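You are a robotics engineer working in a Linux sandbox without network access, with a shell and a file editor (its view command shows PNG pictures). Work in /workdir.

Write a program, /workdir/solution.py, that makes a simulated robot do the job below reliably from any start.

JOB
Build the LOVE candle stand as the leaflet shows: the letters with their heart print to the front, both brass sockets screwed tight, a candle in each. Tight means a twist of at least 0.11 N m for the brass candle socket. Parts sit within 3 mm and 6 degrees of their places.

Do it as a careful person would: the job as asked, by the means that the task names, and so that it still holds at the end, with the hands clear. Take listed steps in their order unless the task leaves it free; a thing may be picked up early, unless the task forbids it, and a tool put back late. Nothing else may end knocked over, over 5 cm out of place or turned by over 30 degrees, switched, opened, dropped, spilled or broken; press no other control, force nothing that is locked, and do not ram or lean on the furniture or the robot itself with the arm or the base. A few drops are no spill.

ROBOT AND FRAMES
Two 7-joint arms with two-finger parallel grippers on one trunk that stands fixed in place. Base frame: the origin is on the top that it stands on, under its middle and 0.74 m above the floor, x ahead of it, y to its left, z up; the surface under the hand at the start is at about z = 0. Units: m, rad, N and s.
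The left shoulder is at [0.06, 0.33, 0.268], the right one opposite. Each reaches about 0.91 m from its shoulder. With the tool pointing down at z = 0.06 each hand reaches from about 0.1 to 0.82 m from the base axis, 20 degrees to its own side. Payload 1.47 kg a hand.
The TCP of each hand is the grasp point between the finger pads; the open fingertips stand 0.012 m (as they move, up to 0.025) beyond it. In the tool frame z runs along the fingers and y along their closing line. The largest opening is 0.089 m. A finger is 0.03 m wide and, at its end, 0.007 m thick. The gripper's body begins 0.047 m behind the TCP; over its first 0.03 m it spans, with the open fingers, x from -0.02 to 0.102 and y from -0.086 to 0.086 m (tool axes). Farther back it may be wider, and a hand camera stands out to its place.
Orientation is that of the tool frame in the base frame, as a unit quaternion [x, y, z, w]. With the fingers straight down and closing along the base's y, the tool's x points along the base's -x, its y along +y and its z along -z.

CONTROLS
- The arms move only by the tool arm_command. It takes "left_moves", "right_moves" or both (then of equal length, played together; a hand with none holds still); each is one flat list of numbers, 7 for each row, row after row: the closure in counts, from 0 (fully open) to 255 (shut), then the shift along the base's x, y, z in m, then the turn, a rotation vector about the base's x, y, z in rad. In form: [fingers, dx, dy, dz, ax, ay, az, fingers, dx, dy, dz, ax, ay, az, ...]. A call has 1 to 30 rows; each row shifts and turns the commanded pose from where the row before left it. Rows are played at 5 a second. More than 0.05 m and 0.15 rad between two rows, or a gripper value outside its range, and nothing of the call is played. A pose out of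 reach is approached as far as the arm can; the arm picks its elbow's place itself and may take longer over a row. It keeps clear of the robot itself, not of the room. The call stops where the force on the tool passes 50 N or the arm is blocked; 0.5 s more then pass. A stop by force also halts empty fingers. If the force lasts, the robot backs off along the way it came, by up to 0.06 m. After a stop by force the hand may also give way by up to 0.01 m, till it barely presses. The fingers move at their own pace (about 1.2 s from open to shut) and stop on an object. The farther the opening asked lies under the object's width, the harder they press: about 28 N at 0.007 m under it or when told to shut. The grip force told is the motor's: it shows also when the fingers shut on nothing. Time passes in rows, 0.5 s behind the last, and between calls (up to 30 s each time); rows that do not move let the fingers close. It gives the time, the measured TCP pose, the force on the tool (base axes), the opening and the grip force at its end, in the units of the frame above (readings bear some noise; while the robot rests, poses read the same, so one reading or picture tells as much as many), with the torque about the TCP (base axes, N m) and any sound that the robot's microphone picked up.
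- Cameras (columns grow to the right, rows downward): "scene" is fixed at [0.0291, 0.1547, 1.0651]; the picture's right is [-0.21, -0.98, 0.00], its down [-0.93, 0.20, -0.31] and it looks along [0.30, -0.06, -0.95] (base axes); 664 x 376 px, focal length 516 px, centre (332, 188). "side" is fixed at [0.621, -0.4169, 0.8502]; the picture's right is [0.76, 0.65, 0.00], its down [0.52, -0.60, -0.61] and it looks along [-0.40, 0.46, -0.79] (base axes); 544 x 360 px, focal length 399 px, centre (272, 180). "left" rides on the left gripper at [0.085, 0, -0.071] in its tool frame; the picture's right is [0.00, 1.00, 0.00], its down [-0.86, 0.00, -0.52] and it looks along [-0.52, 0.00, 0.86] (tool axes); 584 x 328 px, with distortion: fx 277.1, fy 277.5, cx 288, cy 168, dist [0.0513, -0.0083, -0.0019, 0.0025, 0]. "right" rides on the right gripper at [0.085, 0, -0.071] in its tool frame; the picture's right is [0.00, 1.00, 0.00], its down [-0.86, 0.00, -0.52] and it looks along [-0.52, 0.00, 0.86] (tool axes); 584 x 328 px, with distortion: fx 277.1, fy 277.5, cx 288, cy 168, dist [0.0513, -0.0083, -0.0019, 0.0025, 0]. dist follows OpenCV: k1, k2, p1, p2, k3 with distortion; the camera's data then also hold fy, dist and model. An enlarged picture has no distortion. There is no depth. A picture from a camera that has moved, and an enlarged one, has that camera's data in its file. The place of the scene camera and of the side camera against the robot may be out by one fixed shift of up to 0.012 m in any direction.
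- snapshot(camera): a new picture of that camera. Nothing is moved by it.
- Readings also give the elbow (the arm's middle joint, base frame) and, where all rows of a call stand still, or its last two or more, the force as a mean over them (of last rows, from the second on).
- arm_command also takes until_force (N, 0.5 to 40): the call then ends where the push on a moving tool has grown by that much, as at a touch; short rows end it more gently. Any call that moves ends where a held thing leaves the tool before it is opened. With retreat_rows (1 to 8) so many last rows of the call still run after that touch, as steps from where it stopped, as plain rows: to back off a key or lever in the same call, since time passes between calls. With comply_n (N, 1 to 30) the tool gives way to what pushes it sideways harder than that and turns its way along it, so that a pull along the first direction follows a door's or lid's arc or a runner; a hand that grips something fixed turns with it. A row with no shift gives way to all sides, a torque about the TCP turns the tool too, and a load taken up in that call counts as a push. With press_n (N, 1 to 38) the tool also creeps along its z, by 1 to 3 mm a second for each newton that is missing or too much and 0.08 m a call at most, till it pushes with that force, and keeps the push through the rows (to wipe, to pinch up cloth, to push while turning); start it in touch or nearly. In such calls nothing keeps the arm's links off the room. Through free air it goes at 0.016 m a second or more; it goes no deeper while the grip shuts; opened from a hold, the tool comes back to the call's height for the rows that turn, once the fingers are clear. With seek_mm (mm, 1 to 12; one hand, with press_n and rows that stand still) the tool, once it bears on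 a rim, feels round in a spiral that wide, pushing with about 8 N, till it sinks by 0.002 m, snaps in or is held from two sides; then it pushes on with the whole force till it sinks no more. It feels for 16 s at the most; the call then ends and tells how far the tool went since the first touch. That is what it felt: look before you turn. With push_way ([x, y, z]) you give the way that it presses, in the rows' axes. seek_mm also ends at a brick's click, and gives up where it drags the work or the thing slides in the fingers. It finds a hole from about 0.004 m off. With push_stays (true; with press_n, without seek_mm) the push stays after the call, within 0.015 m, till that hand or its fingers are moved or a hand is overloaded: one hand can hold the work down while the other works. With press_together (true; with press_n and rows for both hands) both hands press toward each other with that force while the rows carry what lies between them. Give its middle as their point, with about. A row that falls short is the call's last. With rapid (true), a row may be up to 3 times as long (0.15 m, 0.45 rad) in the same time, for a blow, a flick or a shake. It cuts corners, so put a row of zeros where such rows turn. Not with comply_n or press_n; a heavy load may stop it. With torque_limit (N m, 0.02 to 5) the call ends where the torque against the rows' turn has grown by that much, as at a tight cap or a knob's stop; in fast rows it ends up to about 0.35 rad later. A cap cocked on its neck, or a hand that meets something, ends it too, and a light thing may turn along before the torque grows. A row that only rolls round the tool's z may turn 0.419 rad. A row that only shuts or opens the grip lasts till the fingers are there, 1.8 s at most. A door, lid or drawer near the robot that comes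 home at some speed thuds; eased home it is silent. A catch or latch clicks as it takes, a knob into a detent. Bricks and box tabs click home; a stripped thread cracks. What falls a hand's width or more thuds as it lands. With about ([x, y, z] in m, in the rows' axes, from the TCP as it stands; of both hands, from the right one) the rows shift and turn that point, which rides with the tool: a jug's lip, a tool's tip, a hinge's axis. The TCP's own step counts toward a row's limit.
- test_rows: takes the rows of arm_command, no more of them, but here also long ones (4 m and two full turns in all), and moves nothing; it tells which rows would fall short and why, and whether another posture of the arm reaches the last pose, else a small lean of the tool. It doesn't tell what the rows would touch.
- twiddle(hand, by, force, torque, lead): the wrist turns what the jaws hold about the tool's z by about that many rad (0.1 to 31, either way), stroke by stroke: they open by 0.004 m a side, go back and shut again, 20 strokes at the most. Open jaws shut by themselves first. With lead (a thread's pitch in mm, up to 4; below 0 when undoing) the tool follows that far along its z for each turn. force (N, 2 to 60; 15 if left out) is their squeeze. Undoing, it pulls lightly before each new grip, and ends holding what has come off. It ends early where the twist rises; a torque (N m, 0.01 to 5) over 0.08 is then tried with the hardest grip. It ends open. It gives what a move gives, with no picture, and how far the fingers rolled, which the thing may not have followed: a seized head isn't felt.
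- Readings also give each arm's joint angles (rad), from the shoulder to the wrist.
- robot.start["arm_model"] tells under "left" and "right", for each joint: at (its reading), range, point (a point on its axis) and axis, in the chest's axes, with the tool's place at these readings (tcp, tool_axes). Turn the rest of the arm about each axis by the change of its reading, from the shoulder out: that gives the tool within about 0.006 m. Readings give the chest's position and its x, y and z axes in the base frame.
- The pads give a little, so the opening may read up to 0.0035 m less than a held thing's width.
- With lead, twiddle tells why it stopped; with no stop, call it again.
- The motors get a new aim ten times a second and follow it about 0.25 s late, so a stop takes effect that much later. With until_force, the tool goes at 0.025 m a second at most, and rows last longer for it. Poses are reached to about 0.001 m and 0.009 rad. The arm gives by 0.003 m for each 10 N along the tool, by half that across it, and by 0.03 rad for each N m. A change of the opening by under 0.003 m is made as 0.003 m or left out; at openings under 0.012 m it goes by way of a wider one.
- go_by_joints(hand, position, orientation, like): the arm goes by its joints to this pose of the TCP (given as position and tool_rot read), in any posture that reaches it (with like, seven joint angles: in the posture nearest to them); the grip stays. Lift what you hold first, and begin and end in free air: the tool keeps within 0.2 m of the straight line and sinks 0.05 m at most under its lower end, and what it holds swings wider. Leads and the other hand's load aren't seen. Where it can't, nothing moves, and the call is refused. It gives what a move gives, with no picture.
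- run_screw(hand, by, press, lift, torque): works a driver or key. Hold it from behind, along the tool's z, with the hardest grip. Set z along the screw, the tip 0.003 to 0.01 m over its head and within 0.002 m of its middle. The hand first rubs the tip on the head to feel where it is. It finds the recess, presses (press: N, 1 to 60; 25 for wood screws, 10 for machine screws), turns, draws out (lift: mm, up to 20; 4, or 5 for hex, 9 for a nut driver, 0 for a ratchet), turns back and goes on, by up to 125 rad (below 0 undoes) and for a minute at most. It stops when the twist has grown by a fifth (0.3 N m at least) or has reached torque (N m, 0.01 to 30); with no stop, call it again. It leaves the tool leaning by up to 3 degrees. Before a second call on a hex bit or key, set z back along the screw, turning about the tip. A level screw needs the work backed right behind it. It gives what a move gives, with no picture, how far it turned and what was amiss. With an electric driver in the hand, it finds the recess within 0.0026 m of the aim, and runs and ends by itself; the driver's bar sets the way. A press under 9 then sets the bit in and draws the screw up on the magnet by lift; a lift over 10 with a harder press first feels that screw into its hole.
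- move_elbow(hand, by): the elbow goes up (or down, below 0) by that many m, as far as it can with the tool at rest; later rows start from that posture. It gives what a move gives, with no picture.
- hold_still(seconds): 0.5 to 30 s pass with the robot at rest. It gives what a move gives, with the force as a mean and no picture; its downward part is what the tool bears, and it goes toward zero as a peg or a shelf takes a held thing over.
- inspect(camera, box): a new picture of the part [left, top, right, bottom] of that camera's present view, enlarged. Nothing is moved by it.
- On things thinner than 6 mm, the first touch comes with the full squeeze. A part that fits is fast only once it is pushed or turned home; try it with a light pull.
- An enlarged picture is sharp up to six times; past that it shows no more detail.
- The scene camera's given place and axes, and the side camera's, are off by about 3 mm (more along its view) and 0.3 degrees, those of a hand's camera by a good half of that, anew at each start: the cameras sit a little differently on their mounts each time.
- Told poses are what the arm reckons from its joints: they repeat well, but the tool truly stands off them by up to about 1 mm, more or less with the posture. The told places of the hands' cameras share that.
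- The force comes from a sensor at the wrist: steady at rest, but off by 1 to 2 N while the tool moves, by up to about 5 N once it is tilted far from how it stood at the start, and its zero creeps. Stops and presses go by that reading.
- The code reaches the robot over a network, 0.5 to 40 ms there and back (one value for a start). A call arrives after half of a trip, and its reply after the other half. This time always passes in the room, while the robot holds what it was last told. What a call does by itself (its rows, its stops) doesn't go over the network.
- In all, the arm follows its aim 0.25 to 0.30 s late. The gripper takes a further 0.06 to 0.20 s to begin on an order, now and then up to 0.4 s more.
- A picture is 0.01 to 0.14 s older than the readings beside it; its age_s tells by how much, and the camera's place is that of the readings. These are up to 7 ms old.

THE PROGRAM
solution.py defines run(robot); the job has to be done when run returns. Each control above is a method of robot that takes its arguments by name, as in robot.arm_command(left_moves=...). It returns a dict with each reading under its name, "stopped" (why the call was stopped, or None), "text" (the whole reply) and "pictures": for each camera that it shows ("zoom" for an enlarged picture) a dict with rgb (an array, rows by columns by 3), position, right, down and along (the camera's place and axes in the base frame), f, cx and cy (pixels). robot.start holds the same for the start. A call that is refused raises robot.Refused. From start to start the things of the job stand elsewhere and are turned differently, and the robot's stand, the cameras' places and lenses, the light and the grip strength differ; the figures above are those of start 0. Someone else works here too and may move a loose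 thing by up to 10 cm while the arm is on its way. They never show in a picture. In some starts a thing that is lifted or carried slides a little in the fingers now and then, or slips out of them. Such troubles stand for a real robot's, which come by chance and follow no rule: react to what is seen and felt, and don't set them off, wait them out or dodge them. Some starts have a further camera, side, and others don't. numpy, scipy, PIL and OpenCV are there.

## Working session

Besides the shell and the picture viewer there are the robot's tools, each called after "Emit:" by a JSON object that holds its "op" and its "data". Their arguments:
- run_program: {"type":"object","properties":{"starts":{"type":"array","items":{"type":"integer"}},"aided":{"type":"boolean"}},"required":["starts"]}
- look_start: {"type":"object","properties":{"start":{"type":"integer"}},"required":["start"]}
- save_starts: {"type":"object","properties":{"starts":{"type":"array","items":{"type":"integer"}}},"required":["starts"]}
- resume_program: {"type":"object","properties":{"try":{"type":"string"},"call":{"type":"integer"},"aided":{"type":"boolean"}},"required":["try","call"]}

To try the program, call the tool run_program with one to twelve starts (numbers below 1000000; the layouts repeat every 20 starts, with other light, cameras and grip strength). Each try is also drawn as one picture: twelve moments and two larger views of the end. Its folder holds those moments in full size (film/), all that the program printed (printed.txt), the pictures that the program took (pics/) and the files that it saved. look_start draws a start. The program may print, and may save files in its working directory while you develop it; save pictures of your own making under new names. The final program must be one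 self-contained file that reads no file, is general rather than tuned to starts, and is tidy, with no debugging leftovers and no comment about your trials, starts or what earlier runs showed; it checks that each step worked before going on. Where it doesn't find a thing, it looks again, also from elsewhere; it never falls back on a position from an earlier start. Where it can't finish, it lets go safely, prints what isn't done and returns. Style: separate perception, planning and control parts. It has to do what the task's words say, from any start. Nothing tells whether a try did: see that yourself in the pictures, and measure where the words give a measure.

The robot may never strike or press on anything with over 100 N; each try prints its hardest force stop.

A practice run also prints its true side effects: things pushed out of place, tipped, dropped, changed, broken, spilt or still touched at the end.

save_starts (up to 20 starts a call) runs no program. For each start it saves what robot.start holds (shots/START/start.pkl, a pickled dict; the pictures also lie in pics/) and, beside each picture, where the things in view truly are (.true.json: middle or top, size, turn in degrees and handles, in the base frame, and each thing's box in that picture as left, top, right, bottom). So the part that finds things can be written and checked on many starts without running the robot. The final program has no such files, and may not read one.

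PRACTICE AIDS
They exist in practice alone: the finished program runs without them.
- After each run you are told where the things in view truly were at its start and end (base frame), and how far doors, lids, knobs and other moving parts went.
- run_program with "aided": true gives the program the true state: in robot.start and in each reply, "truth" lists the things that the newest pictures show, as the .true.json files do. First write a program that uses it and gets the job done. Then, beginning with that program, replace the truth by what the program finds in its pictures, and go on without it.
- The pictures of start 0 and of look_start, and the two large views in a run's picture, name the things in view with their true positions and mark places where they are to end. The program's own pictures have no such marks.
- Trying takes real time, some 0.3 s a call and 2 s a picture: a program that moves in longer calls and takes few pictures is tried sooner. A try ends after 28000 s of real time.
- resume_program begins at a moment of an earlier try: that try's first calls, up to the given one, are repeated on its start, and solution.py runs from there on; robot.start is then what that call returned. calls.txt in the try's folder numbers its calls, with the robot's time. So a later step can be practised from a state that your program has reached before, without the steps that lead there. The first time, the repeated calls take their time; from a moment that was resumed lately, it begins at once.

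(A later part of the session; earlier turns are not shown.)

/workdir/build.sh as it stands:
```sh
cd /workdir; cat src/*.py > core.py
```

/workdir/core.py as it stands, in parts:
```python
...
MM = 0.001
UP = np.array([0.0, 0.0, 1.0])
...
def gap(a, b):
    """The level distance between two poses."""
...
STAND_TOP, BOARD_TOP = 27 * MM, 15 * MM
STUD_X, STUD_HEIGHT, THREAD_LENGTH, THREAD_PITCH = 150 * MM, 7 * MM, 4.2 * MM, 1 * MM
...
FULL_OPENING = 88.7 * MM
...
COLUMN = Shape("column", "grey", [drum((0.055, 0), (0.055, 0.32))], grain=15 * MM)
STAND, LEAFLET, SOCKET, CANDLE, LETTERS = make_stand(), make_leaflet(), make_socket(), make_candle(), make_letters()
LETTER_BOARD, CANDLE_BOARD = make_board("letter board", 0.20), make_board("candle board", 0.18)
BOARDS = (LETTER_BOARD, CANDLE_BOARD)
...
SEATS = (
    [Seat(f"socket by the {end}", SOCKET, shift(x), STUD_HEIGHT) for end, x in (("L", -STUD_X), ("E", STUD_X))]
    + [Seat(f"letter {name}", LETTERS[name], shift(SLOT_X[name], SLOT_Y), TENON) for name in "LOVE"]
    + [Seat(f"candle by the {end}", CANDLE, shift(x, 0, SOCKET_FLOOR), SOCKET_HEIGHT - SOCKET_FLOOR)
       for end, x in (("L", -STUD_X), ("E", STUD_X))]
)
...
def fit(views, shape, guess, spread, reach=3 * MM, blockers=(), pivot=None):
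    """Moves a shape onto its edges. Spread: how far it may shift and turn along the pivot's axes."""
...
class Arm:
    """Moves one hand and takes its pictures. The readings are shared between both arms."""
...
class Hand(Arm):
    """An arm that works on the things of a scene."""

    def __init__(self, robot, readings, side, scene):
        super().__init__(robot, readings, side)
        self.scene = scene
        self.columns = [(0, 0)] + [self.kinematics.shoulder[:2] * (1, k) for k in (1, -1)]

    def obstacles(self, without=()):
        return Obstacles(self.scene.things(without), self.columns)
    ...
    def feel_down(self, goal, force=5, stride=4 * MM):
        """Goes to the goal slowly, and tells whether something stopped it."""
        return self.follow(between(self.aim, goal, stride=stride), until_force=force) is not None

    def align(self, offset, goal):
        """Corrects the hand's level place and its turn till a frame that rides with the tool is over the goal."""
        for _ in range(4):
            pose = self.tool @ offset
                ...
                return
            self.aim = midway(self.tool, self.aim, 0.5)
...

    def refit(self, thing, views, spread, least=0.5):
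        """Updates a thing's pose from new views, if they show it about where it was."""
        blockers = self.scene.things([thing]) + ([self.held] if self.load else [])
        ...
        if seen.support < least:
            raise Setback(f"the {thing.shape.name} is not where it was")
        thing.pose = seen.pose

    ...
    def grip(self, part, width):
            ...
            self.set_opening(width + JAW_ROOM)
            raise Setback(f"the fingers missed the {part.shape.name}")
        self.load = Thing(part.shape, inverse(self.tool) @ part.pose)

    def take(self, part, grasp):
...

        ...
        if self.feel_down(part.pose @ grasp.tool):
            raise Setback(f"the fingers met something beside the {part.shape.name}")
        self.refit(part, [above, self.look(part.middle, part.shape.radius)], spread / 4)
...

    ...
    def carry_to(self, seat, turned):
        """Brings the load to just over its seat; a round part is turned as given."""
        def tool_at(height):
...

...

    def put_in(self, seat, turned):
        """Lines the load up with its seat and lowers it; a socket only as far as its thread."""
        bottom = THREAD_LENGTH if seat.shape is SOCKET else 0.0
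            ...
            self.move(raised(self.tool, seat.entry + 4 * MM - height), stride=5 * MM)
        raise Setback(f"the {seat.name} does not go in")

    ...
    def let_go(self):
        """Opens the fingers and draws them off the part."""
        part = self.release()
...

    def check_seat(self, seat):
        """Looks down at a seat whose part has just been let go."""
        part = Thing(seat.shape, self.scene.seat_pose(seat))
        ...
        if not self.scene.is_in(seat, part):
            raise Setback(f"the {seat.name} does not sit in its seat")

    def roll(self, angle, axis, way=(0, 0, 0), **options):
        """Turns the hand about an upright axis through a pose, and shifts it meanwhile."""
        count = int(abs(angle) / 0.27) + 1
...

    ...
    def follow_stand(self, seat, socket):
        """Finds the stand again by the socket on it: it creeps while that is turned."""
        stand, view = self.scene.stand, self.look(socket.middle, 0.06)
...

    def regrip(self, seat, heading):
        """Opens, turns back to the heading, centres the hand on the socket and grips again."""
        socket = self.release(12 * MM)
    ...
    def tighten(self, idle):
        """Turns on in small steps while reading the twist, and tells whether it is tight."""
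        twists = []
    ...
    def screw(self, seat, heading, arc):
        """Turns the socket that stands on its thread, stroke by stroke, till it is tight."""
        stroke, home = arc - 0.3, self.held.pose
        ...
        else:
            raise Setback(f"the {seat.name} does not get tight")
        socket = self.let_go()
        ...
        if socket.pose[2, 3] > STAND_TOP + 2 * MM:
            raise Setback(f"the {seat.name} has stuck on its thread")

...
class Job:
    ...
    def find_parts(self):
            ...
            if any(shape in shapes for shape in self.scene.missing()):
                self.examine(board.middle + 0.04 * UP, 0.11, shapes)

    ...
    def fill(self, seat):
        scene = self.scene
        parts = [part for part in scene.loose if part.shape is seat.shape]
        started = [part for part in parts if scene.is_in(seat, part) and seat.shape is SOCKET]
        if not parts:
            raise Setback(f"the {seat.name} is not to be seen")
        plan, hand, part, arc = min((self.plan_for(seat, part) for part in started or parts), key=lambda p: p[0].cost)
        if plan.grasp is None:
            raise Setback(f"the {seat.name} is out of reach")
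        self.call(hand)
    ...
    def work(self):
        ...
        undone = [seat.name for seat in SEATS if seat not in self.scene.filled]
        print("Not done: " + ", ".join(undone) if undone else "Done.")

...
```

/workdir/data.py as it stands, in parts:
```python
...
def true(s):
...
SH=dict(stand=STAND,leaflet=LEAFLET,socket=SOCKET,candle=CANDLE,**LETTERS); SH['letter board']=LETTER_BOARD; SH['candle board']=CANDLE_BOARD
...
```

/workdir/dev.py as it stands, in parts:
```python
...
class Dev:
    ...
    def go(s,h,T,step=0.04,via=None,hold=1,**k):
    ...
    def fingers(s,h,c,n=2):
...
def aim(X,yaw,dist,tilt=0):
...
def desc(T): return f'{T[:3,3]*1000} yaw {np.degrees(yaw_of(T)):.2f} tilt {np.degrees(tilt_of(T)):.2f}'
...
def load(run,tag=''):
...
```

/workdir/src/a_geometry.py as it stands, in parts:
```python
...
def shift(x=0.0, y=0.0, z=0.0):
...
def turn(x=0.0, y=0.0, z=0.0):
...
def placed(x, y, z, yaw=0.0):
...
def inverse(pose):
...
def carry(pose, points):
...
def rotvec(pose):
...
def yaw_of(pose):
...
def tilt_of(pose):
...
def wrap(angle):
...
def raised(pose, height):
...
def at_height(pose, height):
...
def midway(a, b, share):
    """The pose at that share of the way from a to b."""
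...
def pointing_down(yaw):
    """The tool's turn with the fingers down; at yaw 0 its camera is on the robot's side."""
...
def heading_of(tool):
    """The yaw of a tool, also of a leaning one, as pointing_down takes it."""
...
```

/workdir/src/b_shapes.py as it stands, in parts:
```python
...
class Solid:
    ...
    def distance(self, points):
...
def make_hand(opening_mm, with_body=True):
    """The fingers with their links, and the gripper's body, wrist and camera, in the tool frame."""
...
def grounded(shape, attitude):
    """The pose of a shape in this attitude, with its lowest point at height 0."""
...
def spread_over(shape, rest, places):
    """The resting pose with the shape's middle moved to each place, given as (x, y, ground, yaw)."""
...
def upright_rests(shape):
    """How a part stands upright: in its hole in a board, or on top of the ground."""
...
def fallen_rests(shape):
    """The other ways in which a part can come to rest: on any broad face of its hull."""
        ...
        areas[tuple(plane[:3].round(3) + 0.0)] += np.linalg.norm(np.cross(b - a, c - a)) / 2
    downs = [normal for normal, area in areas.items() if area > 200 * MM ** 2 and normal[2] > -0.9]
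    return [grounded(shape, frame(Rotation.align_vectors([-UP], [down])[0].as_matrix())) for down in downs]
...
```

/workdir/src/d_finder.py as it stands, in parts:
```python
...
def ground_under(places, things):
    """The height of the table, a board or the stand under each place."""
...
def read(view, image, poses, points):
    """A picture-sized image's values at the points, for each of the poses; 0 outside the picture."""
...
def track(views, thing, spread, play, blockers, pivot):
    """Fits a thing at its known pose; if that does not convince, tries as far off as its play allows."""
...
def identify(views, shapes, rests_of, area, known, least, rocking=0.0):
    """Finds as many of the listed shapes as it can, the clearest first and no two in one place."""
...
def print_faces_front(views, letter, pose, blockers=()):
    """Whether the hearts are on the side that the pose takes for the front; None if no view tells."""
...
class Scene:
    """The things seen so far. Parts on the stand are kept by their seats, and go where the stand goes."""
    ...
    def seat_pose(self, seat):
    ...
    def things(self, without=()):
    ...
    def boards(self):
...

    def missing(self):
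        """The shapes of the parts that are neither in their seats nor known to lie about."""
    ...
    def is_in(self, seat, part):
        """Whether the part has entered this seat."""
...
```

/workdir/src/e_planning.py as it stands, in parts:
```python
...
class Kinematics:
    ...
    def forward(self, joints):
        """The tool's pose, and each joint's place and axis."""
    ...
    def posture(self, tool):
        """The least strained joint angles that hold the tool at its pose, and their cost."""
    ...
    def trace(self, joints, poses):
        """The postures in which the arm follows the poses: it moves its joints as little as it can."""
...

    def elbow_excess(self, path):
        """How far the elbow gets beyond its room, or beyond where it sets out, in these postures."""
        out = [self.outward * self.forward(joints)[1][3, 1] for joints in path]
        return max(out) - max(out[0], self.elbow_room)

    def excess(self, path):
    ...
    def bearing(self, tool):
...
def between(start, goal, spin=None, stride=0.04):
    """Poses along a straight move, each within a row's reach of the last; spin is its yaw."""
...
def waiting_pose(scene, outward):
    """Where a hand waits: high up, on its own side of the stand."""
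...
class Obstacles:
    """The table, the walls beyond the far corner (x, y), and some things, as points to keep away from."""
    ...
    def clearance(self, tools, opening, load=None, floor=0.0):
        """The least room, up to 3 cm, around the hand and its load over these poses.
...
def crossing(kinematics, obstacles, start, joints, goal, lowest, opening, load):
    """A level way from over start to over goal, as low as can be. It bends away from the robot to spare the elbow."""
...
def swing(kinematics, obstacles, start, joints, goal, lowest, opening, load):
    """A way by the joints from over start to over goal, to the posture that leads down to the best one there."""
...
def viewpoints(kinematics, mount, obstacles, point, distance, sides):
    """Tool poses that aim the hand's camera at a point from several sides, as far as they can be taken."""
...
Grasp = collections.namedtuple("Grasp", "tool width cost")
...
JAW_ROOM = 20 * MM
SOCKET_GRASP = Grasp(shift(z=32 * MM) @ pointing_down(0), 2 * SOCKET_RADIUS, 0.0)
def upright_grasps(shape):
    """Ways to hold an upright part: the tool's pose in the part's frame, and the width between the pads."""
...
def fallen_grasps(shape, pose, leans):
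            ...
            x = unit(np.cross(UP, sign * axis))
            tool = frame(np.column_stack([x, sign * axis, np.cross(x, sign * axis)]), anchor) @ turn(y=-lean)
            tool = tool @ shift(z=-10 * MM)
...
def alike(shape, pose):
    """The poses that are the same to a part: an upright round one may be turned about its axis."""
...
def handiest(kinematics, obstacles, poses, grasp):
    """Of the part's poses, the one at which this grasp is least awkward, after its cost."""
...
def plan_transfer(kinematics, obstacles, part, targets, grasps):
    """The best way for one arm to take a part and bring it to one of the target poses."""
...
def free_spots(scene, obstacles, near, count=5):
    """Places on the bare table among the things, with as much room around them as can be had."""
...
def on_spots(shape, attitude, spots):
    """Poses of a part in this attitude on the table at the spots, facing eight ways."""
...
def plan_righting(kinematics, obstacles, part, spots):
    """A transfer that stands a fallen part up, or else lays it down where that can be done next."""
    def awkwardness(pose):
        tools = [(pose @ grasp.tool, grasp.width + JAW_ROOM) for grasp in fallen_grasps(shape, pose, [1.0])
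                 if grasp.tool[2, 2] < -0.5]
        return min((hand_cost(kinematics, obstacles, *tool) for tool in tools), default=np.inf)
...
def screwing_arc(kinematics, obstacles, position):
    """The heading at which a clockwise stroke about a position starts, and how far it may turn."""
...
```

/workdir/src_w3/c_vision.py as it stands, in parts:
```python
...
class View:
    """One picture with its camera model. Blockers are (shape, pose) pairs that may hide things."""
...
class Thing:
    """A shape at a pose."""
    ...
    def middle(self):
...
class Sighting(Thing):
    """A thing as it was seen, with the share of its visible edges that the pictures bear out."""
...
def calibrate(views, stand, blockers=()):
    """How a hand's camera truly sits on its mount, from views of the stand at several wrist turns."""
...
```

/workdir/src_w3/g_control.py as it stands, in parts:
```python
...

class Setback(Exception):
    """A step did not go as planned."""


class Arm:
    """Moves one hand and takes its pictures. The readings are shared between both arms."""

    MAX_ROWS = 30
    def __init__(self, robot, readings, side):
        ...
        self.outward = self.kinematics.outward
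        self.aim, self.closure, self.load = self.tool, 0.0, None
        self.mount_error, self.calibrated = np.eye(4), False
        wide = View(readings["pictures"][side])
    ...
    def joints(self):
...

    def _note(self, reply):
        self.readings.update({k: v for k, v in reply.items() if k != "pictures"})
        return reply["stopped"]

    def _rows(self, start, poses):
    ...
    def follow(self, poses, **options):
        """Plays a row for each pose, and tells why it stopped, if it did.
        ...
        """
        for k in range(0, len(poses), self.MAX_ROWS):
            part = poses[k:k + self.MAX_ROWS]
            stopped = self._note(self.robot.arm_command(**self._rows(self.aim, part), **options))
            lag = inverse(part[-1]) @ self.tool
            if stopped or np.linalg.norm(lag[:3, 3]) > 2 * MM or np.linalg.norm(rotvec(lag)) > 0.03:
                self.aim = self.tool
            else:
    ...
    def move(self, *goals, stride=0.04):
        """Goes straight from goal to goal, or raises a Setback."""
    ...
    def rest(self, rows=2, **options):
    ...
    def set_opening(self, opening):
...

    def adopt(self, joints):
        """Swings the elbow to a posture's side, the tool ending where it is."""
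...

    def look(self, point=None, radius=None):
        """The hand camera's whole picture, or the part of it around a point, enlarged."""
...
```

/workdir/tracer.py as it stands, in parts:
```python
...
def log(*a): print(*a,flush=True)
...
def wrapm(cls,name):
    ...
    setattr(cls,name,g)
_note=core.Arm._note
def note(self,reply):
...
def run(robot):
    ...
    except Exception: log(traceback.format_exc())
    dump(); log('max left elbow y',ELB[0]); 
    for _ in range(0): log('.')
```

```bash
cd /workdir && cat > edit.py <<'E'
def sub(f,a,b,n=1):
    f='/workdir/src/'+f if '/' not in f else f
    s=open(f).read(); assert s.count(a)>=1,(f,a); assert n==0 or s.count(a)==1,(f,'many',a); open(f,'w').write(s.replace(a,b))
E
python - <<'E'
from edit import sub
f='e_planning.py'
sub(f,"@ turn(y=-lean)","@ turn(y=lean)")
sub(f,"grasp.tool[2, 2] < -0.5","grasp.tool[2, 2] < -0.45",0)
sub(f,'''    def elbow_excess(self, path):
        """How far the elbow gets beyond its room, or beyond where it sets out, in these postures."""
        out = [self.outward * self.forward(joints)[1][3, 1] for joints in path]
        return max(out) - max(out[0], self.elbow_room)
''','''    def elbow_excess(self, path, allowance=0.0):
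        """How far the elbow gets beyond its room, or beyond where it sets out, in these postures."""
        out = [self.outward * self.forward(joints)[1][3, 1] for joints in path]
        return max(out) - max(out[0], self.elbow_room + allowance)
''')
f='d_finder.py'
sub(f,'''    def missing(self):''','''    def far_corner(self):
        """How far ahead and to the left the room is known to be free: somewhat beyond the things on the table."""
        reaches = [carry(pose, shape.corners)[:, :2].max(axis=0) for shape, pose in self.fixtures]
        return np.max(reaches + [(0.60, 0.33)], axis=0) + (0.08, 0.15)

    def missing(self):''')
f='g_control.py'
sub(f,'''        self.aim, self.closure, self.load = self.tool, 0.0, None
''','''        self.aim, self.closure, self.load, self.load_width = self.tool, 0.0, None, 0.0
''')
sub(f,'''    def _note(self, reply):
        self.readings.update({k: v for k, v in reply.items() if k != "pictures"})
        return reply["stopped"]
''','''    def _order(self, control, **arguments):
        """Calls one of the robot's moves, and tells why it stopped, if it did."""
        try:
            reply = control(**arguments)
        except self.robot.Refused as refusal:
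            raise Setback(f"the robot refused a move: {refusal}") from None
        self.readings.update({k: v for k, v in reply.items() if k != "pictures"})
        if self.load and self.opening < self.load_width - 6 * MM:
            lost, self.load, self.aim = self.held, None, self.tool
            raise Setback(f"the {lost.shape.name} has slipped out of the fingers", lost.middle)
        return reply["stopped"]
''')
sub(f,'''class Setback(Exception):
    """A step did not go as planned."""
''','''class Setback(Exception):
    """A step did not go as planned. The place, if known, is where a part has gone astray."""

    def __init__(self, message, place=None):
        super().__init__(message)
        self.place = place
''')
sub(f,'''        for k in range(0, len(poses), self.MAX_ROWS):
            part = poses[k:k + self.MAX_ROWS]
            stopped = self._note(self.robot.arm_command(**self._rows(self.aim, part), **options))
''','''        for k in range(0, len(poses), self.MAX_ROWS):
            part = poses[k:k + self.MAX_ROWS]
            if self.outward > 0 and self.kinematics.elbow_excess(self.kinematics.trace(self.joints, part), 0.03) > 0.01:
                raise Setback("the left elbow would come too near the wall")
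            stopped = self._order(self.robot.arm_command, **self._rows(self.aim, part), **options)
''')
s=open('src/g_control.py').read()
a=s.index('    def adopt'); b=s.index('    def look')
s=s[:a]+'''    def go_by_joints(self, goal, posture):
        stopped = self._order(self.robot.go_by_joints, hand=self.side, position=goal[:3, 3].tolist(),
                              orientation=Rotation.from_matrix(goal[:3, :3]).as_quat().tolist(), like=posture.tolist())
        self.aim = self.tool
        if stopped:
            raise Setback(f"the {self.side} hand did not get there: {stopped}")

'''+s[b:]
open('src/g_control.py','w').write(s)
E
cat > src/h_skills.py <<'E'
# =============================================================================
# Control: travelling, taking, putting in and screwing
# =============================================================================

TIGHT = 0.16
ON_TABLE = np.array([3 * MM, 3 * MM, 0, 0, 0, 0.03])
IN_FINGERS = np.array([0.5 * MM, 0.7 * MM, 0.7 * MM, 0.012, 0.008, 0.012])
SLID_IN_FINGERS = np.array([1.2 * MM, 0.7 * MM, 1.5 * MM, 0.012, 0.025, 0.012])
IN_SEAT = np.array([0.7 * MM, 0.7 * MM, 0.7 * MM, 0.02, 0.02, 0.02])
TRIAL_OFFSETS = MM * np.array([(0, 0), (0, 0), (1, 0), (-1, 0), (0, 0.7), (0, -0.7), (2, 0), (-2, 0), (3, 0), (-3, 0)])


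class Hand(Arm):
    """An arm that works on the things of a scene."""

    def __init__(self, robot, readings, side, scene):
        super().__init__(robot, readings, side)
        self.scene, self.load_is_seated = scene, False

    def obstacles(self, without=()):
        """The things on the table, the robot's own columns, and the other hand where it waits."""
        x, y = self.kinematics.shoulder[:2]
        own = [Thing(COLUMN, shift(*place)) for place in ((0, 0), (x, y), (x, -y))]
        own.append(Thing(make_hand(round(FULL_OPENING / MM)), waiting_pose(self.scene, -self.outward)))
        return Obstacles(self.scene.things(without) + own, self.scene.far_corner())

    def cross(self, goal, lowest=0.0):
        """Goes up and across to over the goal: with a load low and straight, else by the joints."""
        far = self.load is None and gap(self.aim, goal) > 0.05
        lowest = max(lowest, self.aim[2, 3], goal[2, 3], 0.22 * far)
        task = (self.kinematics, self.obstacles(), self.aim, self.joints, goal, lowest, self.opening, self.load)
        level = crossing(*task) if self.load else None
        by_joints = swing(*task) if level is None or level.excess > 0.01 else None
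        if by_joints:
            if by_joints.leaving[2, 3] > self.aim[2, 3] + 2 * MM:
                self.move(by_joints.leaving)
            self.go_by_joints(by_joints.arriving, by_joints.posture)
        else:
            self.move(*(level or crossing(*task)).poses)

    def travel(self, goal):
        self.cross(goal)
        if self.aim[2, 3] > goal[2, 3] + 2 * MM:
            self.move(goal, stride=0.025)

    def wait_aside(self):
        goal = waiting_pose(self.scene, self.outward)
        if np.linalg.norm(goal[:3, 3] - self.aim[:3, 3]) > 0.03:
            self.travel(goal)

    def feel_down(self, goal, force=5, stride=4 * MM):
        """Goes to the goal slowly, and tells whether something stopped it."""
        return self.follow(between(self.aim, goal, stride=stride), until_force=force) is not None

    def align(self, offset, goal):
        """Corrects the hand's level place and its turn till a frame that rides with the tool is over the goal."""
        for _ in range(4):
            pose = self.tool @ offset
            if gap(pose, goal) < 0.35 * MM and np.linalg.norm(rotvec(goal @ inverse(pose))) < 0.012:
                return
            self.aim = midway(self.tool, self.aim, 0.5)
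            self.move(at_height(goal, pose[2, 3]) @ inverse(offset))

    def refit(self, thing, views, spread, least=0.5):
        """Updates a thing's pose from new views, if they show it about where it was."""
        blockers = self.scene.things([thing]) + ([self.held] if self.load else [])
        seen = track(views, thing, spread, 3 * spread, blockers, shift(*thing.pose[:3, 3]))
        if seen.support < least:
            raise Setback(f"the {thing.shape.name} is not where it was", thing.middle)
        thing.pose = seen.pose

    def refit_load(self, view=None):
        """Updates how the part sits in the fingers. Of a letter or candle this camera tells only the sideways place."""
        held, blockers = self.held, [thing for thing in self.scene.things() if thing.shape not in BOARDS]
        views = [view or self.look(held.middle, held.shape.radius + (0.025 if held.shape is SOCKET else 0.01))]
        if held.shape is not SOCKET:
            seen = fit(views, *held, IN_FINGERS * (0, 1, 0, 0.5, 0, 0.5), 1.5 * MM, blockers, self.tool)
        else:
            seen = fit(views, *held, IN_FINGERS, 2 * MM, blockers, self.tool)
            if seen.support < 0.8:
                slid = max((fit(views, SOCKET, raised(held.pose, -drop), SLID_IN_FINGERS, 2 * MM, blockers, self.tool)
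                            for drop in np.arange(-3, 28, 2) * MM), key=lambda s: s.support)
                seen = slid if slid.support > seen.support + 0.1 else seen
            if seen.support < 0.4:
                raise Setback("the socket does not show in the fingers")
        self.load.pose = inverse(self.tool) @ seen.pose

    def grip(self, part, width):
        self.set_opening(0.0)
        if abs(self.opening - width) > 5 * MM:
            self.set_opening(width + JAW_ROOM)
            raise Setback(f"the fingers missed the {part.shape.name}", part.middle)
        self.load, self.load_width = Thing(part.shape, inverse(self.tool) @ part.pose), self.opening

    def take(self, part, grasp):
        """Comes down around an upright part, looking at it again on the way, and grips it."""
        def tool_over(room):
            return at_height(part.pose @ grasp.tool, part.top + room)

        spread = ON_TABLE * (1, 1, 0, 0, 0, not part.shape.walls)
        self.set_opening(grasp.width + JAW_ROOM)
        self.cross(part.pose @ grasp.tool, part.top + 0.04)
        self.refit(part, [self.look(part.middle, part.shape.radius + 0.04)], spread)
        self.move(at_height(tool_over(0), self.aim[2, 3]), tool_over(0.04), stride=0.025)
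        above = self.look(part.middle, 1.3 * part.shape.radius)
        self.refit(part, [above], spread)
        self.move(tool_over(0.04))
        if self.feel_down(part.pose @ grasp.tool):
            raise Setback(f"the fingers met something beside the {part.shape.name}", part.middle)
        self.refit(part, [above, self.look(part.middle, part.shape.radius)], spread / 4)
        self.align(np.eye(4), part.pose @ grasp.tool)
        self.grip(part, grasp.width)
        self.scene.loose.remove(part)
        self.refit_load()

    def take_fallen(self, part, grasp):
        """Comes down around a part that lies as it has just been seen, and grips it."""
        tool = part.pose @ grasp.tool
        self.set_opening(grasp.width + JAW_ROOM)
        self.cross(tool, part.top + 0.05)
        self.move(at_height(tool, part.top + 0.05), stride=0.025)
        if self.feel_down(tool) and self.tool[2, 3] > tool[2, 3] + 4 * MM:
            raise Setback(f"the fingers met something beside the {part.shape.name}", part.middle)
        self.grip(part, grasp.width)
        self.scene.loose.remove(part)

    def lift(self):
        self.move(raised(self.aim, 0.025), stride=6 * MM)

    def set_down(self, target):
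        """Brings the load to a pose on the table, lowers it till it bears, and lets go."""
        tool = target @ inverse(self.load.pose)
        self.cross(tool, tool[2, 3] + 0.04)
        self.move(raised(tool, 0.04), stride=0.02)
        self.feel_down(raised(tool, -0.01), force=3, stride=2 * MM)
        return self.let_go()

    def carry_to(self, seat, turned):
        """Brings the load to just over its seat; a round part is turned as given."""
        def tool_at(height):
            return raised(self.scene.seat_pose(seat) @ turned, height) @ inverse(self.load.pose)

        obstacles = self.obstacles()
        height = next((h for h in np.arange(seat.entry + 0.04, 0.15, 0.01)
                       if obstacles.clearance([tool_at(h)], self.opening, self.load) > 0.02), 0.15)
        self.cross(tool_at(0), tool_at(height)[2, 3])
        self.refit_load()
        self.refit(self.scene.stand, [self.look()], ON_TABLE, 0.6)
        self.move(at_height(tool_at(height), self.aim[2, 3]), tool_at(height), stride=0.02)
        if self.feel_down(tool_at(seat.entry + 6 * MM)):
            self.move(raised(self.tool, seat.entry + 6 * MM), stride=5 * MM)

    def lower(self, seat, turned, offset):
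        """Lowers the load, offset along the tool's x and y, till it bears. Gives its height over the seat then."""
        goal = shift(*self.tool[:2, :2] @ offset) @ self.scene.seat_pose(seat) @ turned
        self.align(self.load.pose, goal)
        if not self.feel_down(raised(self.aim, goal[2, 3] - 8 * MM - self.held.pose[2, 3]), stride=1.5 * MM):
            raise Setback(f"the {seat.name} meets nothing where its seat should be")
        return self.held.pose[2, 3] - goal[2, 3]

    def gauge(self, seat, turned):
        """Sets the load on the rim of its seat, which tells how far it has slid down in the fingers."""
        slide = self.lower(seat, turned, (0, 13 * MM)) - seat.entry
        self.load.pose = inverse(self.tool) @ raised(self.held.pose, -slide)
        self.move(raised(self.tool, 6 * MM), stride=5 * MM)

    def put_in(self, seat, turned):
        """Lines the load up with its seat and lowers it; a socket only as far as its thread."""
        bottom = THREAD_LENGTH if seat.shape is SOCKET else 0.0
        for trial, offset in enumerate(TRIAL_OFFSETS):
            view = self.look(self.scene.seat_pose(seat)[:3, 3], 0.055)
            self.refit_load(None if seat.shape is CANDLE else view)
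            self.refit(self.scene.stand, [view], ON_TABLE / 5)
            if self.lower(seat, turned, offset) < bottom + 1.5 * MM:
                self.load_is_seated = True
                return
            self.move(raised(self.tool, seat.entry + 4 * MM), stride=5 * MM)
            if seat.shape is not SOCKET and trial % 3 == 0:
                self.gauge(seat, turned)
        raise Setback(f"the {seat.name} does not go in")

    def release(self, room=0.8 * JAW_ROOM):
        part, self.load = self.held, None
        self.set_opening(self.opening + room)
        return part

    def let_go(self):
        """Opens the fingers and draws them off the part."""
        part, self.load_is_seated = self.release(), False
        self.move(raised(self.aim, max(0.02, part.top + 0.04 - self.aim[2, 3])), stride=0.01)
        return part

    def check_seat(self, seat):
        """Looks down at a seat whose part has just been let go."""
        part = Thing(seat.shape, self.scene.seat_pose(seat))
        self.refit(part, [self.look(part.middle, part.shape.radius)], IN_SEAT)
        if not self.scene.is_in(seat, part):
            raise Setback(f"the {seat.name} does not sit in its seat", part.middle)

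    def roll(self, angle, axis, way=(0, 0, 0), **options):
        """Turns the hand about an upright axis through a pose, and shifts it meanwhile."""
        count = int(abs(angle) / (0.27 if np.pi - tilt_of(self.aim) < 0.025 else 0.14)) + 1
        about = shift(*axis[:3, 3])
        return self.follow([shift(*t * np.array(way)) @ about @ turn(z=t * angle) @ inverse(about) @ self.aim
                            for t in np.arange(1, count + 1) / count], **options)

    def steady_twist(self):
        readings = []
        for _ in range(3):
            self.rest(1)
            readings.append(self.twist)
        return np.mean(readings)

    def follow_stand(self, seat, socket):
        """Finds the stand again by the socket on it: it creeps while that is turned."""
        stand, view = self.scene.stand, self.look(socket.middle, 0.06)
        socket.pose = shift(*socket.pose[:3, 3])
        self.refit(socket, [view], np.array([1.5 * MM, 1.5 * MM, 0.5 * MM, 0, 0, 0]))
        stand.pose = shift(*(socket.pose - self.scene.seat_pose(seat))[:2, 3]) @ stand.pose
        stand.pose = fit([view], STAND, stand.pose, (0.3 * MM, 0.3 * MM, 0, 0, 0, 0.03), 2 * MM,
                         [socket] + self.scene.things([stand]), shift(*socket.pose[:3, 3])).pose

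    def regrip(self, seat, heading):
        """Opens, turns back to the heading, centres the hand on the socket and grips again."""
        socket = self.release(12 * MM)
        self.roll((heading - heading_of(self.aim) + 0.5) % (2 * np.pi) - 0.5, socket.pose)
        self.follow_stand(seat, socket)
        tool = placed(*socket.pose[:3, 3], heading) @ SOCKET_GRASP.tool
        self.move(tool)
        self.align(np.eye(4), tool)
        self.grip(socket, SOCKET_GRASP.width)

    def tighten(self, idle):
        """Turns on in small steps while reading the twist, and tells whether it is tight."""
        twists = []
        for _ in range(12):
            self.roll(-0.035, self.held.pose)
            twists.append(self.steady_twist() - idle)
            if len(twists) > 1 and np.mean(twists[-2:]) >= TIGHT:
                return True
        return False

    def screw(self, seat, heading, arc):
        """Turns the socket that stands on its thread, stroke by stroke, till it is tight."""
        stroke, home, self.load_is_seated = arc - 0.3, self.held.pose, True
        for _ in range(int((THREAD_LENGTH / THREAD_PITCH + 3) * 2 * np.pi / stroke)):
            idle = self.steady_twist()
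            way = np.r_[np.clip((home - self.held.pose)[:2, 3], -2 * MM, 2 * MM), -THREAD_PITCH * stroke / (2 * np.pi)]
            if self.roll(-stroke, self.held.pose, way, torque_limit=0.1) and self.tighten(idle):
                break
            self.regrip(seat, heading)
        else:
            raise Setback(f"the {seat.name} does not get tight")
        socket = self.let_go()
        self.follow_stand(seat, socket)
        if socket.pose[2, 3] > STAND_TOP + 2 * MM:
            raise Setback(f"the {seat.name} has stuck on its thread")

    def withdraw(self):
        """Ends with empty fingers, high over the table. A part that is not in its seat is stood on a free spot."""
        self.aim = self.tool
        if self.load and self.load_is_seated:
            self.let_go()
        self.load_is_seated = False
        if self.aim[2, 3] < 0.2:
            self.move(at_height(self.aim, 0.2), stride=0.02)
        if self.load:
            obstacles, grasp = self.obstacles(), Grasp(inverse(self.load.pose), self.opening, 0.0)
            spots = free_spots(self.scene, obstacles, self.aim[:3, 3])
            poses = on_spots(self.load.shape, np.eye(4), spots) + on_spots(*self.held, spots[:1])
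            return self.set_down(handiest(self.kinematics, obstacles, poses, grasp)[1])
        return None


E
cat > src/i_survey.py <<'E'
# =============================================================================
# The job: looking about
# =============================================================================

TABLE = ((0.10, 0.62), (-0.62, 0.64))
BEHIND = ((0.40, 0.90), (-0.50, 0.50))


class Surveyor:
    """Takes the hands' cameras about the table, and keeps the scene up to date."""

    def __init__(self, robot, hands, scene):
        self.robot, self.hands, self.scene = robot, hands, scene

    def hands_for(self, point):
        """The hands, the one on that side of the stand first."""
        return sorted(self.hands, key=lambda hand: hand.outward * (self.scene.stand.pose[1, 3] - point[1]))

    def make_room_for(self, hand):
        for other in self.hands:
            if other is not hand:
                other.wait_aside()

    def tour(self, hand, point, sides):
        """Takes the hand from one viewpoint on a point to the next."""
        self.make_room_for(hand)
        hand.set_opening(FULL_OPENING)
        for tool in viewpoints(hand.kinematics, hand.mount, hand.obstacles(), point, 0.3, sides):
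            hand.travel(tool)
            yield tool

    def overview(self):
        """Pictures of the whole table, two by each hand."""
        views = []
        for hand in self.hands:
            hand.set_opening(FULL_OPENING)
            hand.wait_aside()
            views.append(hand.look())
        for hand in self.hands:
            hand.travel(shift(0.45, 0.1 * hand.outward, 0.30) @ pointing_down(np.pi + 0.5 * hand.outward))
            views.append(hand.look())
            hand.wait_aside()
        return views

    def find_fixtures(self):
        scene, views = self.scene, self.overview()
        stands = identify(views, [STAND], lambda shape: [shift(z=STAND_TOP)], TABLE, [], 0.3)
        if not stands:
            raise Setback("the stand is not to be seen")
        if scene.stand and abs(wrap(yaw_of(stands[0].pose) - yaw_of(scene.stand.pose))) > np.pi / 2:
            stands[0].pose = stands[0].pose @ turn(z=np.pi)
        scene.stand = stands[0]
        scene.fixtures = identify(views, BOARDS, lambda shape: [shift(z=BOARD_TOP)], TABLE, stands, 0.35)
        above = View(self.robot.snapshot(camera="scene")["pictures"]["scene"])
        scene.fixtures += identify(views + [above], [LEAFLET], lambda shape: [np.eye(4)], BEHIND, [], 0.35)
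        left = self.hands[0].kinematics
        left.elbow_room = max(left.elbow_room, scene.far_corner()[1] - 0.13)

    def calibrate_camera(self, hand):
        """Turns the hand over the stand to learn how its camera sits, and just how the stand lies."""
        self.make_room_for(hand)
        stand, views = self.scene.stand, []
        over = shift(*stand.pose[:2, 3], 0.16)
        for side in (-1.6, -0.55, 0.55, 1.6):
            hand.travel(over @ pointing_down(hand.kinematics.bearing(over) + np.pi + side))
            views.append(hand.look())
        error, seen = max((calibrate(views, stand.pose @ turn(z=yaw)) for yaw in (0, np.pi)),
                          key=lambda result: result[1].support)
        if seen.support < 0.8:
            raise Setback("the stand does not show clearly")
        hand.mount_error, hand.calibrated, stand.pose = error, True, seen.pose

    @staticmethod
    def look_closer(hand, seen, views, spread, blockers):
        """Fits a thing again, with an enlarged picture of it added to the views."""
        close = hand.look(seen.middle, 1.3 * seen.shape.radius)
        seen = fit(views + [close], *seen, spread, 2 * MM, blockers, shift(*seen.middle))
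        return max(seen, Sighting(*seen, [close], blockers), key=lambda s: s.support)

    def review_seats(self):
        """Looks at the stand from two sides, and notes which parts are in their seats."""
        scene, stand, views = self.scene, self.scene.stand, []
        hand = max(self.hands, key=lambda h: h.outward * (stand.pose[1, 3] - 0.05))
        square = wrap(2 * (yaw_of(stand.pose) + np.pi / 2 - hand.kinematics.bearing(stand.pose))) / 2
        sides = square + np.array([-0.4, 0.4, 0.0, -0.8, 0.8])
        for _ in itertools.islice(self.tour(hand, stand.middle + 0.04 * UP, sides), 2):
            views += [hand.look(carry(stand.pose, (x, 0, 0.04)), 0.1) for x in (-0.09, 0.09)]
        hand.refit(stand, views, ON_TABLE)
        before, scene.filled = scene.filled, []
        for seat in before + [seat for seat in SEATS if seat not in before][:1]:
            blockers = [stand] + [Thing(other.shape, scene.seat_pose(other)) for other in before if other is not seat]
            guesses = [raised(scene.seat_pose(seat), rise) for rise in (0, 2 * MM, THREAD_LENGTH)]
            seen = max((fit(views, seat.shape, guess, IN_SEAT, 2 * MM, blockers)
                        for guess in guesses[:3 if seat.shape is SOCKET else 1]), key=lambda s: s.support)
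            if 0.3 < seen.support < 0.65:
                seen = self.look_closer(hand, seen, views, IN_SEAT, blockers)
            if seen.support < (0.45 if seat in before else 0.55) or not scene.is_in(seat, seen):
                continue
            if seat.shape is SOCKET and seat not in before:
                scene.loose.append(seen)
            elif seat.shape.name in "OV" and print_faces_front(views, *seen, blockers) is False:
                scene.loose.append(Thing(seat.shape, seen.pose @ turn(z=np.pi)))
            else:
                scene.filled.append(seat)

    def examine(self, point, reach, shapes, fallen=False, most_views=5):
        """Looks at a place from several sides for missing parts of these shapes: upright ones, or fallen ones too."""
        def rests_of(shape):
            return upright_rests(shape) + (fallen_rests(shape) if fallen else [])

        scene, hand, views = self.scene, self.hands_for(point)[0], []
        area, rocking = tuple((c - reach, c + reach) for c in point[:2]), 0.15 * fallen
        for _ in itertools.islice(self.tour(hand, point, (-0.7, 0.7, 0.0, 1.6, -1.6)), most_views):
            views.append(hand.look(point, 1.3 * reach))
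            wanted = [shape for shape in scene.missing() if shape in shapes] * (len(views) > 1)
            for part in identify(views, wanted, rests_of, area, scene.things(), 0.4, rocking):
                if fallen or part.support < 0.7:
                    spread = (2 * MM, 2 * MM, 0.02 * rocking, 0.3 * rocking, 0.3 * rocking, 0.05)
                    part = self.look_closer(hand, part, views, spread, scene.things())
                if part.support > 0.6:
                    self.admit(part, views)
            if not any(shape in shapes for shape in scene.missing()):
                return

    def admit(self, part, views):
        """Adds a part to the scene; an upright O or V only once its printed side is known."""
        if tilt_of(part.pose) < 0.05:
            part.pose = placed(*part.pose[:3, 3], yaw_of(part.pose))
            front = part.shape.name not in "OV" or print_faces_front(views, *part, self.scene.things())
            if front is None:
                return
            part.pose = part.pose @ turn(z=0 if front else np.pi)
        self.scene.loose.append(part)

    def sweep(self, shape, place):
        """Searches the table for a part, in ever wider circles about the place where it went astray."""
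        scene = self.scene
        ys = [thing.middle[1] for thing in scene.boards() + [scene.stand]]
        grid = itertools.product(np.arange(0.16, 0.56, 0.13), np.arange(min(ys) - 0.15, max(ys) + 0.2, 0.15), [0.02])
        for point in [np.r_[place[:2], 0.02]] + sorted(map(np.array, grid), key=lambda p: np.linalg.norm(p - place)):
            if shape in scene.missing():
                self.examine(point, 0.1, [shape], fallen=True, most_views=3)

    def survey(self, place):
        """Finds everything anew. The place is where a part has last gone astray, if any has."""
        scene = self.scene
        self.find_fixtures()
        scene.loose = []
        if all(hand.calibrated for hand in self.hands):
            self.review_seats()
        for hand in self.hands:
            if not hand.calibrated:
                self.calibrate_camera(hand)
        for board in scene.boards():
            shapes = list(LETTERS.values()) if board.shape is LETTER_BOARD else [SOCKET, CANDLE]
            if any(shape in shapes for shape in scene.missing()):
                self.examine(board.middle + 0.04 * UP, 0.11, shapes, most_views=3)
        for shape in dict.fromkeys(scene.missing()):
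            self.sweep(shape, scene.stand.middle if place is None else place)


E
cat > src/j_job.py <<'E'
# =============================================================================
# The job: building the stand
# =============================================================================

class Job:
    ROUNDS = 10

    def __init__(self, robot):
        readings, self.scene = dict(robot.start), Scene()
        self.hands = [Hand(robot, readings, side, self.scene) for side in ("left", "right")]
        self.surveyor = Surveyor(robot, self.hands, self.scene)

    def stand_up(self, part):
        """Brings a fallen part upright, or a step nearer to that, and looks how it has come to rest."""
        def plan_by(hand):
            obstacles = hand.obstacles([part])
            spots = free_spots(self.scene, obstacles, part.middle)
            return plan_righting(hand.kinematics, obstacles, part, spots), hand

        plan, hand = min(map(plan_by, self.hands), key=lambda option: option[0].cost)
        if plan.grasp is None:
            raise Setback(f"the fallen {part.shape.name} is out of reach", part.middle)
        self.surveyor.make_room_for(hand)
        part.pose = plan.source
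        hand.take_fallen(part, plan.grasp)
        hand.lift()
        part = hand.set_down(plan.target)
        hand.withdraw()
        self.surveyor.sweep(part.shape, part.middle)

    def plan_for(self, seat, part):
        """The transfer of an upright part to the seat, the hand for it and, for a socket, the arc to turn it in."""
        goal = self.scene.seat_pose(seat)
        for hand in self.surveyor.hands_for(part.middle):
            obstacles, targets, arc = hand.obstacles([part]), alike(seat.shape, goal), None
            if seat.shape is SOCKET:
                arc = screwing_arc(hand.kinematics, obstacles, (goal @ SOCKET_GRASP.tool)[:3, 3])
                targets = [placed(*goal[:3, 3], arc[0])] if arc else []
            plan = plan_transfer(hand.kinematics, obstacles, part, targets, upright_grasps(seat.shape))
            if plan.grasp is not None:
                break
        return plan, hand, part, arc

    def upright_parts(self, shape):
        """The loose parts of a shape, once those that have fallen are upright again."""
        for _ in range(6):
            parts = [part for part in self.scene.loose if part.shape is shape]
            fallen = [part for part in parts if tilt_of(part.pose) > 0.05]
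            if not parts:
                raise Setback(f"the {shape.name} is not to be seen")
            if not fallen:
                return parts
            self.stand_up(fallen[0])
        raise Setback(f"the {shape.name} does not stay upright")

    def fill(self, seat):
        scene = self.scene
        started = [part for part in scene.loose if seat.shape is SOCKET and scene.is_in(seat, part)]
        plans = [self.plan_for(seat, part) for part in started or self.upright_parts(seat.shape)]
        plan, hand, part, arc = min(plans, key=lambda option: option[0].cost)
        if plan.grasp is None:
            raise Setback(f"the {seat.name} is out of reach", part.middle)
        self.surveyor.make_room_for(hand)
        part.pose = at_height(plan.target, part.pose[2, 3]) if started else plan.source
        turned = inverse(scene.seat_pose(seat)) @ plan.target
        hand.take(part, plan.grasp)
        if not started:
            hand.lift()
            hand.carry_to(seat, turned)
            hand.put_in(seat, turned)
        if arc:
            hand.screw(seat, *arc)
        else:
            hand.let_go()
            hand.check_seat(seat)
        scene.filled.append(seat)

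    def undone(self):
        return [seat for seat in SEATS if seat not in self.scene.filled]

    def build(self):
        """Works through the seats in rounds. After a setback it frees its hands and looks at everything anew."""
        place, setbacks = None, collections.Counter()
        for _ in range(self.ROUNDS):
            try:
                for hand in self.hands:
                    part = hand.withdraw()
                    place = place if part is None else part.middle
                self.surveyor.survey(place)
                for seat in self.undone():
                    self.fill(seat)
                self.surveyor.review_seats()
                if not self.undone():
                    return
            except Setback as setback:
                print(f"Setback: {setback}.")
                place = place if setback.place is None else setback.place
                setbacks[str(setback), len(self.undone())] += 1
                if max(setbacks.values()) == 4:
                    return

    def finish(self):
        """Leaves both hands empty and clear of the things, and reports."""
        for step in [hand.withdraw for hand in self.hands] + [hand.wait_aside for hand in self.hands]:
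            try:
                step()
            except Setback as setback:
                print(f"Setback: {setback}.")
        print("Not done: " + ", ".join(seat.name for seat in self.undone()) if self.undone() else "Done.")


def run(robot):
    job = Job(robot)
    try:
        job.build()
    finally:
        job.finish()
E
tail -c 50 src/g_control.py | od -c | tail -3; sh build.sh; python - <<'E'
from dev import *
for s in [SOCKET,CANDLE,*LETTERS.values()]:
    print(s.name,[ (round(np.degrees(tilt_of(r))),round(r[2,3]*1e3)) for r in fallen_rests(s)],[round(r[2,3]*1e3) for r in upright_rests(s)])
E
```

```text
0000040   )   ,       s   e   l   f   .   t   o   o   l   )   ]   )  \n
0000060  \n  \n
0000062
socket [(90, 15), (180, 34)] [0]
candle [(90, 10)] [-12, 0]
L [(118, 30), (90, 6), (38, 15), (90, 24), (38, 15), (90, 6), (90, 24), (180, 72)] [0, 11]
O [(54, 15), (90, 26), (90, 26), (54, 15), (180, 72), (90, 6), (90, 6)] [0, 11]
V [(90, 6), (79, 12), (90, 6), (79, 12), (180, 72)] [0, 11]
E [(90, 24), (180, 72), (90, 24), (90, 6), (38, 15), (90, 6), (38, 15)] [0, 11]
```

```bash
cd /workdir && python - <<'E'
from edit import sub
sub('b_shapes.py',"normal[2] > -0.9]","normal[2] > -0.5]")
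sub('h_skills.py','''        self.move(raised(tool, 0.04), stride=0.02)
        self.feel_down(raised(tool, -0.01), force=3, stride=2 * MM)
''','''        if not self.feel_down(raised(tool, 0.01)):
            self.feel_down(raised(tool, -0.01), force=3, stride=1.5 * MM)
''')
sub('h_skills.py','''            poses = on_spots(self.load.shape, np.eye(4), spots) + on_spots(*self.held, spots[:1])
            return self.set_down(handiest(self.kinematics, obstacles, poses, grasp)[1])
''','''            for attitude in (np.eye(4), self.held.pose):
                cost, target = handiest(self.kinematics, obstacles, on_spots(self.load.shape, attitude, spots), grasp)
                if np.isfinite(cost):
                    return self.set_down(target)
            return self.set_down(grounded(*self.held))
''')
sub('i_survey.py',"0.11, shapes, most_views=3)","0.11, shapes)")
s=open('src/j_job.py').read()
a=s.index('    def upright_parts'); b=s.index('    def fill')
s=s[:a]+s[b:]
s=s.replace('''    def plan_for(self''','''    def stand_up_fallen(self):
        for _ in range(8):
            fallen = [part for part in self.scene.loose if tilt_of(part.pose) > 0.05]
            if not fallen:
                return
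            self.stand_up(fallen[0])
        raise Setback(f"the {fallen[0].shape.name} does not stay upright")

    def plan_for(self''')
s=s.replace('''        started = [part for part in scene.loose if seat.shape is SOCKET and scene.is_in(seat, part)]
        plans = [self.plan_for(seat, part) for part in started or self.upright_parts(seat.shape)]
        plan, hand, part, arc = min(plans, key=lambda option: option[0].cost)
''','''        parts = [part for part in scene.loose if part.shape is seat.shape]
        started = [part for part in parts if seat.shape is SOCKET and scene.is_in(seat, part)]
        if not parts:
            raise Setback(f"the {seat.name} is not to be seen")
        plan, hand, part, arc = min((self.plan_for(seat, part) for part in started or parts), key=lambda p: p[0].cost)
''')
s=s.replace('''                self.surveyor.survey(place)
''','''                self.surveyor.survey(place)
                self.stand_up_fallen()
''')
open('src/j_job.py','w').write(s)
sub('i_survey.py','''                scene.loose.append(seen)
''','''                scene.loose.append(Thing(SOCKET, shift(*seen.pose[:3, 3])))
''')
sub('i_survey.py',"scene.loose.append(Thing(seat.shape, seen.pose @ turn(z=np.pi)))","scene.loose.append(Thing(seat.shape, scene.seat_pose(seat) @ turn(z=np.pi)))")
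s=open('tracer.py').read()
a=s.index('_note=core'); b=s.index('def run(robot)')
s=s[:a]+'''_order=core.Arm._order
ELB=[0,0]
def order(self,control,**k):
    def c(**k):
        reply=control(**k); self.readings['truth']=reply.get('truth')
        for l in reply['text'].split('\\n'):
            if not (l.startswith(('left_','right_','chest','time_s','truth','head pan','stops so far','hardest press')) or 'allow a turn' in l or 'as much as was asked' in l or 'amount asked' in l or not l.strip()): log('!! |' if 'leant' in l or 'blocked' in l else '    |',l[:230])
        ELB[0]=max(ELB[0],reply['left_elbow'][1]-HANDS['left'].kinematics.elbow_room) if 'left' in HANDS else 0
        if 'like' in k:
            d=np.abs(np.array(reply[self.side+'_joint angles'])-k['like']).max()
            if d>0.15: log('!! posture off',self.side,np.round(k['like'],2),reply[self.side+'_joint angles'])
        return reply
    HANDS[self.side]=self
    return _order(self,c,**k)
HANDS={}
core.Arm._order=order
for n in ('take','take_fallen','set_down','lift','carry_to','put_in','lower','gauge','screw','let_go','check_seat','feel_down','steady_twist','go_by_joints','withdraw'): wrapm(core.Hand,n)
for n in ('fill','stand_up'): wrapm(core.Job,n)
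for n in ('survey','review_seats','examine','sweep'): wrapm(core.Surveyor,n)
_swing=core.swing
def swing_(*a):
    r=_swing(*a)
    if r is None or a[-1] is not None: log('!! swing', 'none' if r is None else 'with load',a[0].outward,a[2][:3,3].round(2),a[3].round(2),'->',a[4][:3,3].round(2),a[0].posture(a[4])[0].round(2))
    return r
core.swing=swing_
'''+s[b:]
s=s.replace("log('max left elbow y',ELB[0])","log('max left elbow over room %.3f'%ELB[0],'t',HANDS['left'].readings['time_s'])")
open('tracer.py','w').write(s)
E
sh build.sh
cat > t_right.py <<'E'
from data import *
import sys,time
from multiprocessing import Pool
def setup(s):
    d=pickle.load(open(f'shots/{s}/start.pkl','rb'))
    class R: start=d
    job=Job(R); sc=job.scene; T=true(s)
    sc.stand=Thing(STAND,T['stand'][0]); sc.fixtures=[Thing(SH[k],T[k][0]) for k in ('leaflet','candle board','letter board')]
    sc.loose=[Thing(SH[k],p) for k in T if k in('L','O','V','E','socket','candle') for p in T[k]]
    left=job.hands[0].kinematics; left.elbow_room=max(left.elbow_room,sc.far_corner()[1]-0.13)
    return job
def one(i):
    rng=np.random.default_rng(i); s=rng.integers(20); job=setup(s); sc=job.scene
    k=rng.integers(8)
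    for seat in SEATS[:k+1]:
        part=[p for p in sc.loose if p.shape is seat.shape][0]; src=part.middle; sc.loose.remove(part)
        if seat is not SEATS[k]: sc.filled.append(seat)
    shape=SEATS[k].shape; rests=fallen_rests(shape); rests=rests+[r for r in rests if abs(r[2,1])>0.9]*2
    while True:
        c=src+(sc.seat_pose(seat)[:3,3]-src)*rng.random()+rng.normal(size=3)*0.05
        pl=np.array([[c[0],c[1],0,rng.random()*6.28]]); pl[:,2]=ground_under(pl,sc.things())
        part=Thing(shape,spread_over(shape,rests[rng.integers(len(rests))],pl)[0])
        P=carry(part.pose,shape.skin)
        if all(min(so.distance(carry(inverse(p),P)).min() for so in sh.solids)>-1e-4 for sh,p in sc.things()): break
    o=f'{i} lay{s} {shape.name} {desc(part.pose)[:70]}'; t=time.time()
    for step in range(4):
        opts=[]
        for h in job.hands:
            ob=h.obstacles(); opts.append((plan_righting(h.kinematics,ob,part,free_spots(sc,ob,part.middle)),h))
        pl,h=min(opts,key=lambda o:o[0].cost)
        if pl.grasp is None: o+=' | NONE'; break
        o+=f' | {h.side[0]} c{pl.cost:.1f} lean{pl.grasp.cost/.3:.1f} w{pl.grasp.width*1e3:.0f} ->{pl.target[:2,3].round(2)} t{np.degrees(tilt_of(pl.target)):.0f}'
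        part=Thing(shape,pl.target)
        if tilt_of(part.pose)<0.05:
            p2=job.plan_for(seat,part); o+=f' | fill {p2[1].side[0]} {p2[0].cost:.1f}'; break
    return o+f' {time.time()-t:.0f}s'
if __name__=='__main__':
    np.set_printoptions(precision=0)
    with Pool(2) as p:
        for o in p.imap(one,range(int(sys.argv[1]),int(sys.argv[2]))): print(o,flush=True)
E
sed -i 's/np.set_printoptions(precision=0)/np.set_printoptions(precision=2)/; s/{desc(part.pose)\[:70\]}/{part.middle.round(2)} t{np.degrees(tilt_of(part.pose)):.0f}/' t_right.py; OMP_NUM_THREADS=1 timeout 560 python t_right.py 0 16
```

```text
0 lay17 E [0.35 0.23 0.02] t90 | l c0.6 lean0.8 w48 ->[0.16 0.21] t0 | fill l 3.9 7s
1 lay9 V [ 0.29 -0.06  0.03] t90 | l c0.7 lean0.5 w47 ->[ 0.16 -0.18] t0 | fill r 1.7 9s
2 lay16 L [0.36 0.04 0.03] t90 | l c0.8 lean0.5 w19 ->[ 0.24 -0.06] t0 | fill r 0.1 4s
3 lay16 socket [ 0.34 -0.26  0.03] t90 | r c11.2 lean0.4 w30 ->[ 0.22 -0.03] t90 | r c0.5 lean1.0 w30 ->[ 0.16 -0.18] t0 | fill r 3.2 10s
4 lay14 candle [ 0.3  -0.41  0.03] t90 | l c0.5 lean0.8 w20 ->[ 0.16 -0.15] t0 | fill r 0.8 7s
5 lay13 candle [ 0.28 -0.36  0.03] t90 | l c0.4 lean0.8 w20 ->[ 0.2  -0.09] t0 | fill r 0.1 7s
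6 lay8 V [0.2  0.27 0.02] t90 | l c10.9 lean0.5 w47 ->[0.39 0.03] t90 | l c0.9 lean0.8 w44 ->[0.38 0.05] t0 | fill l 0.8 13s
7 lay18 E [ 0.27 -0.07  0.03] t90 | l c10.7 lean0.5 w48 ->[ 0.14 -0.1 ] t90 | r c1.5 lean0.5 w48 ->[0.14 0.13] t0 | fill l 1.1 41s
8 lay14 L [ 0.24 -0.04  0.04] t180 | NONE 2s
9 lay8 candle [0.21 0.11 0.04] t90 | NONE 2s
10 lay15 candle [ 0.33 -0.39  0.03] t90 | r c0.8 lean1.0 w20 ->[ 0.18 -0.39] t0 | fill l inf 16s
11 lay2 socket [ 0.34 -0.47  0.01] t90 | NONE 3s
12 lay12 L [0.34 0.01 0.03] t90 | r c0.2 lean0.5 w19 ->[0.2  0.12] t0 | fill l 0.4 8s
13 lay17 candle [ 0.32 -0.23  0.01] t90 | r c1.1 lean0.8 w20 ->[ 0.2  -0.31] t0 | fill l 1.2 10s
14 lay3 candle [ 0.23 -0.22  0.03] t90 | l c0.6 lean0.5 w20 ->[ 0.14 -0.21] t0 | fill l 0.3 16s
15 lay18 E [ 0.36 -0.03  0.04] t180 | NONE 3s
```

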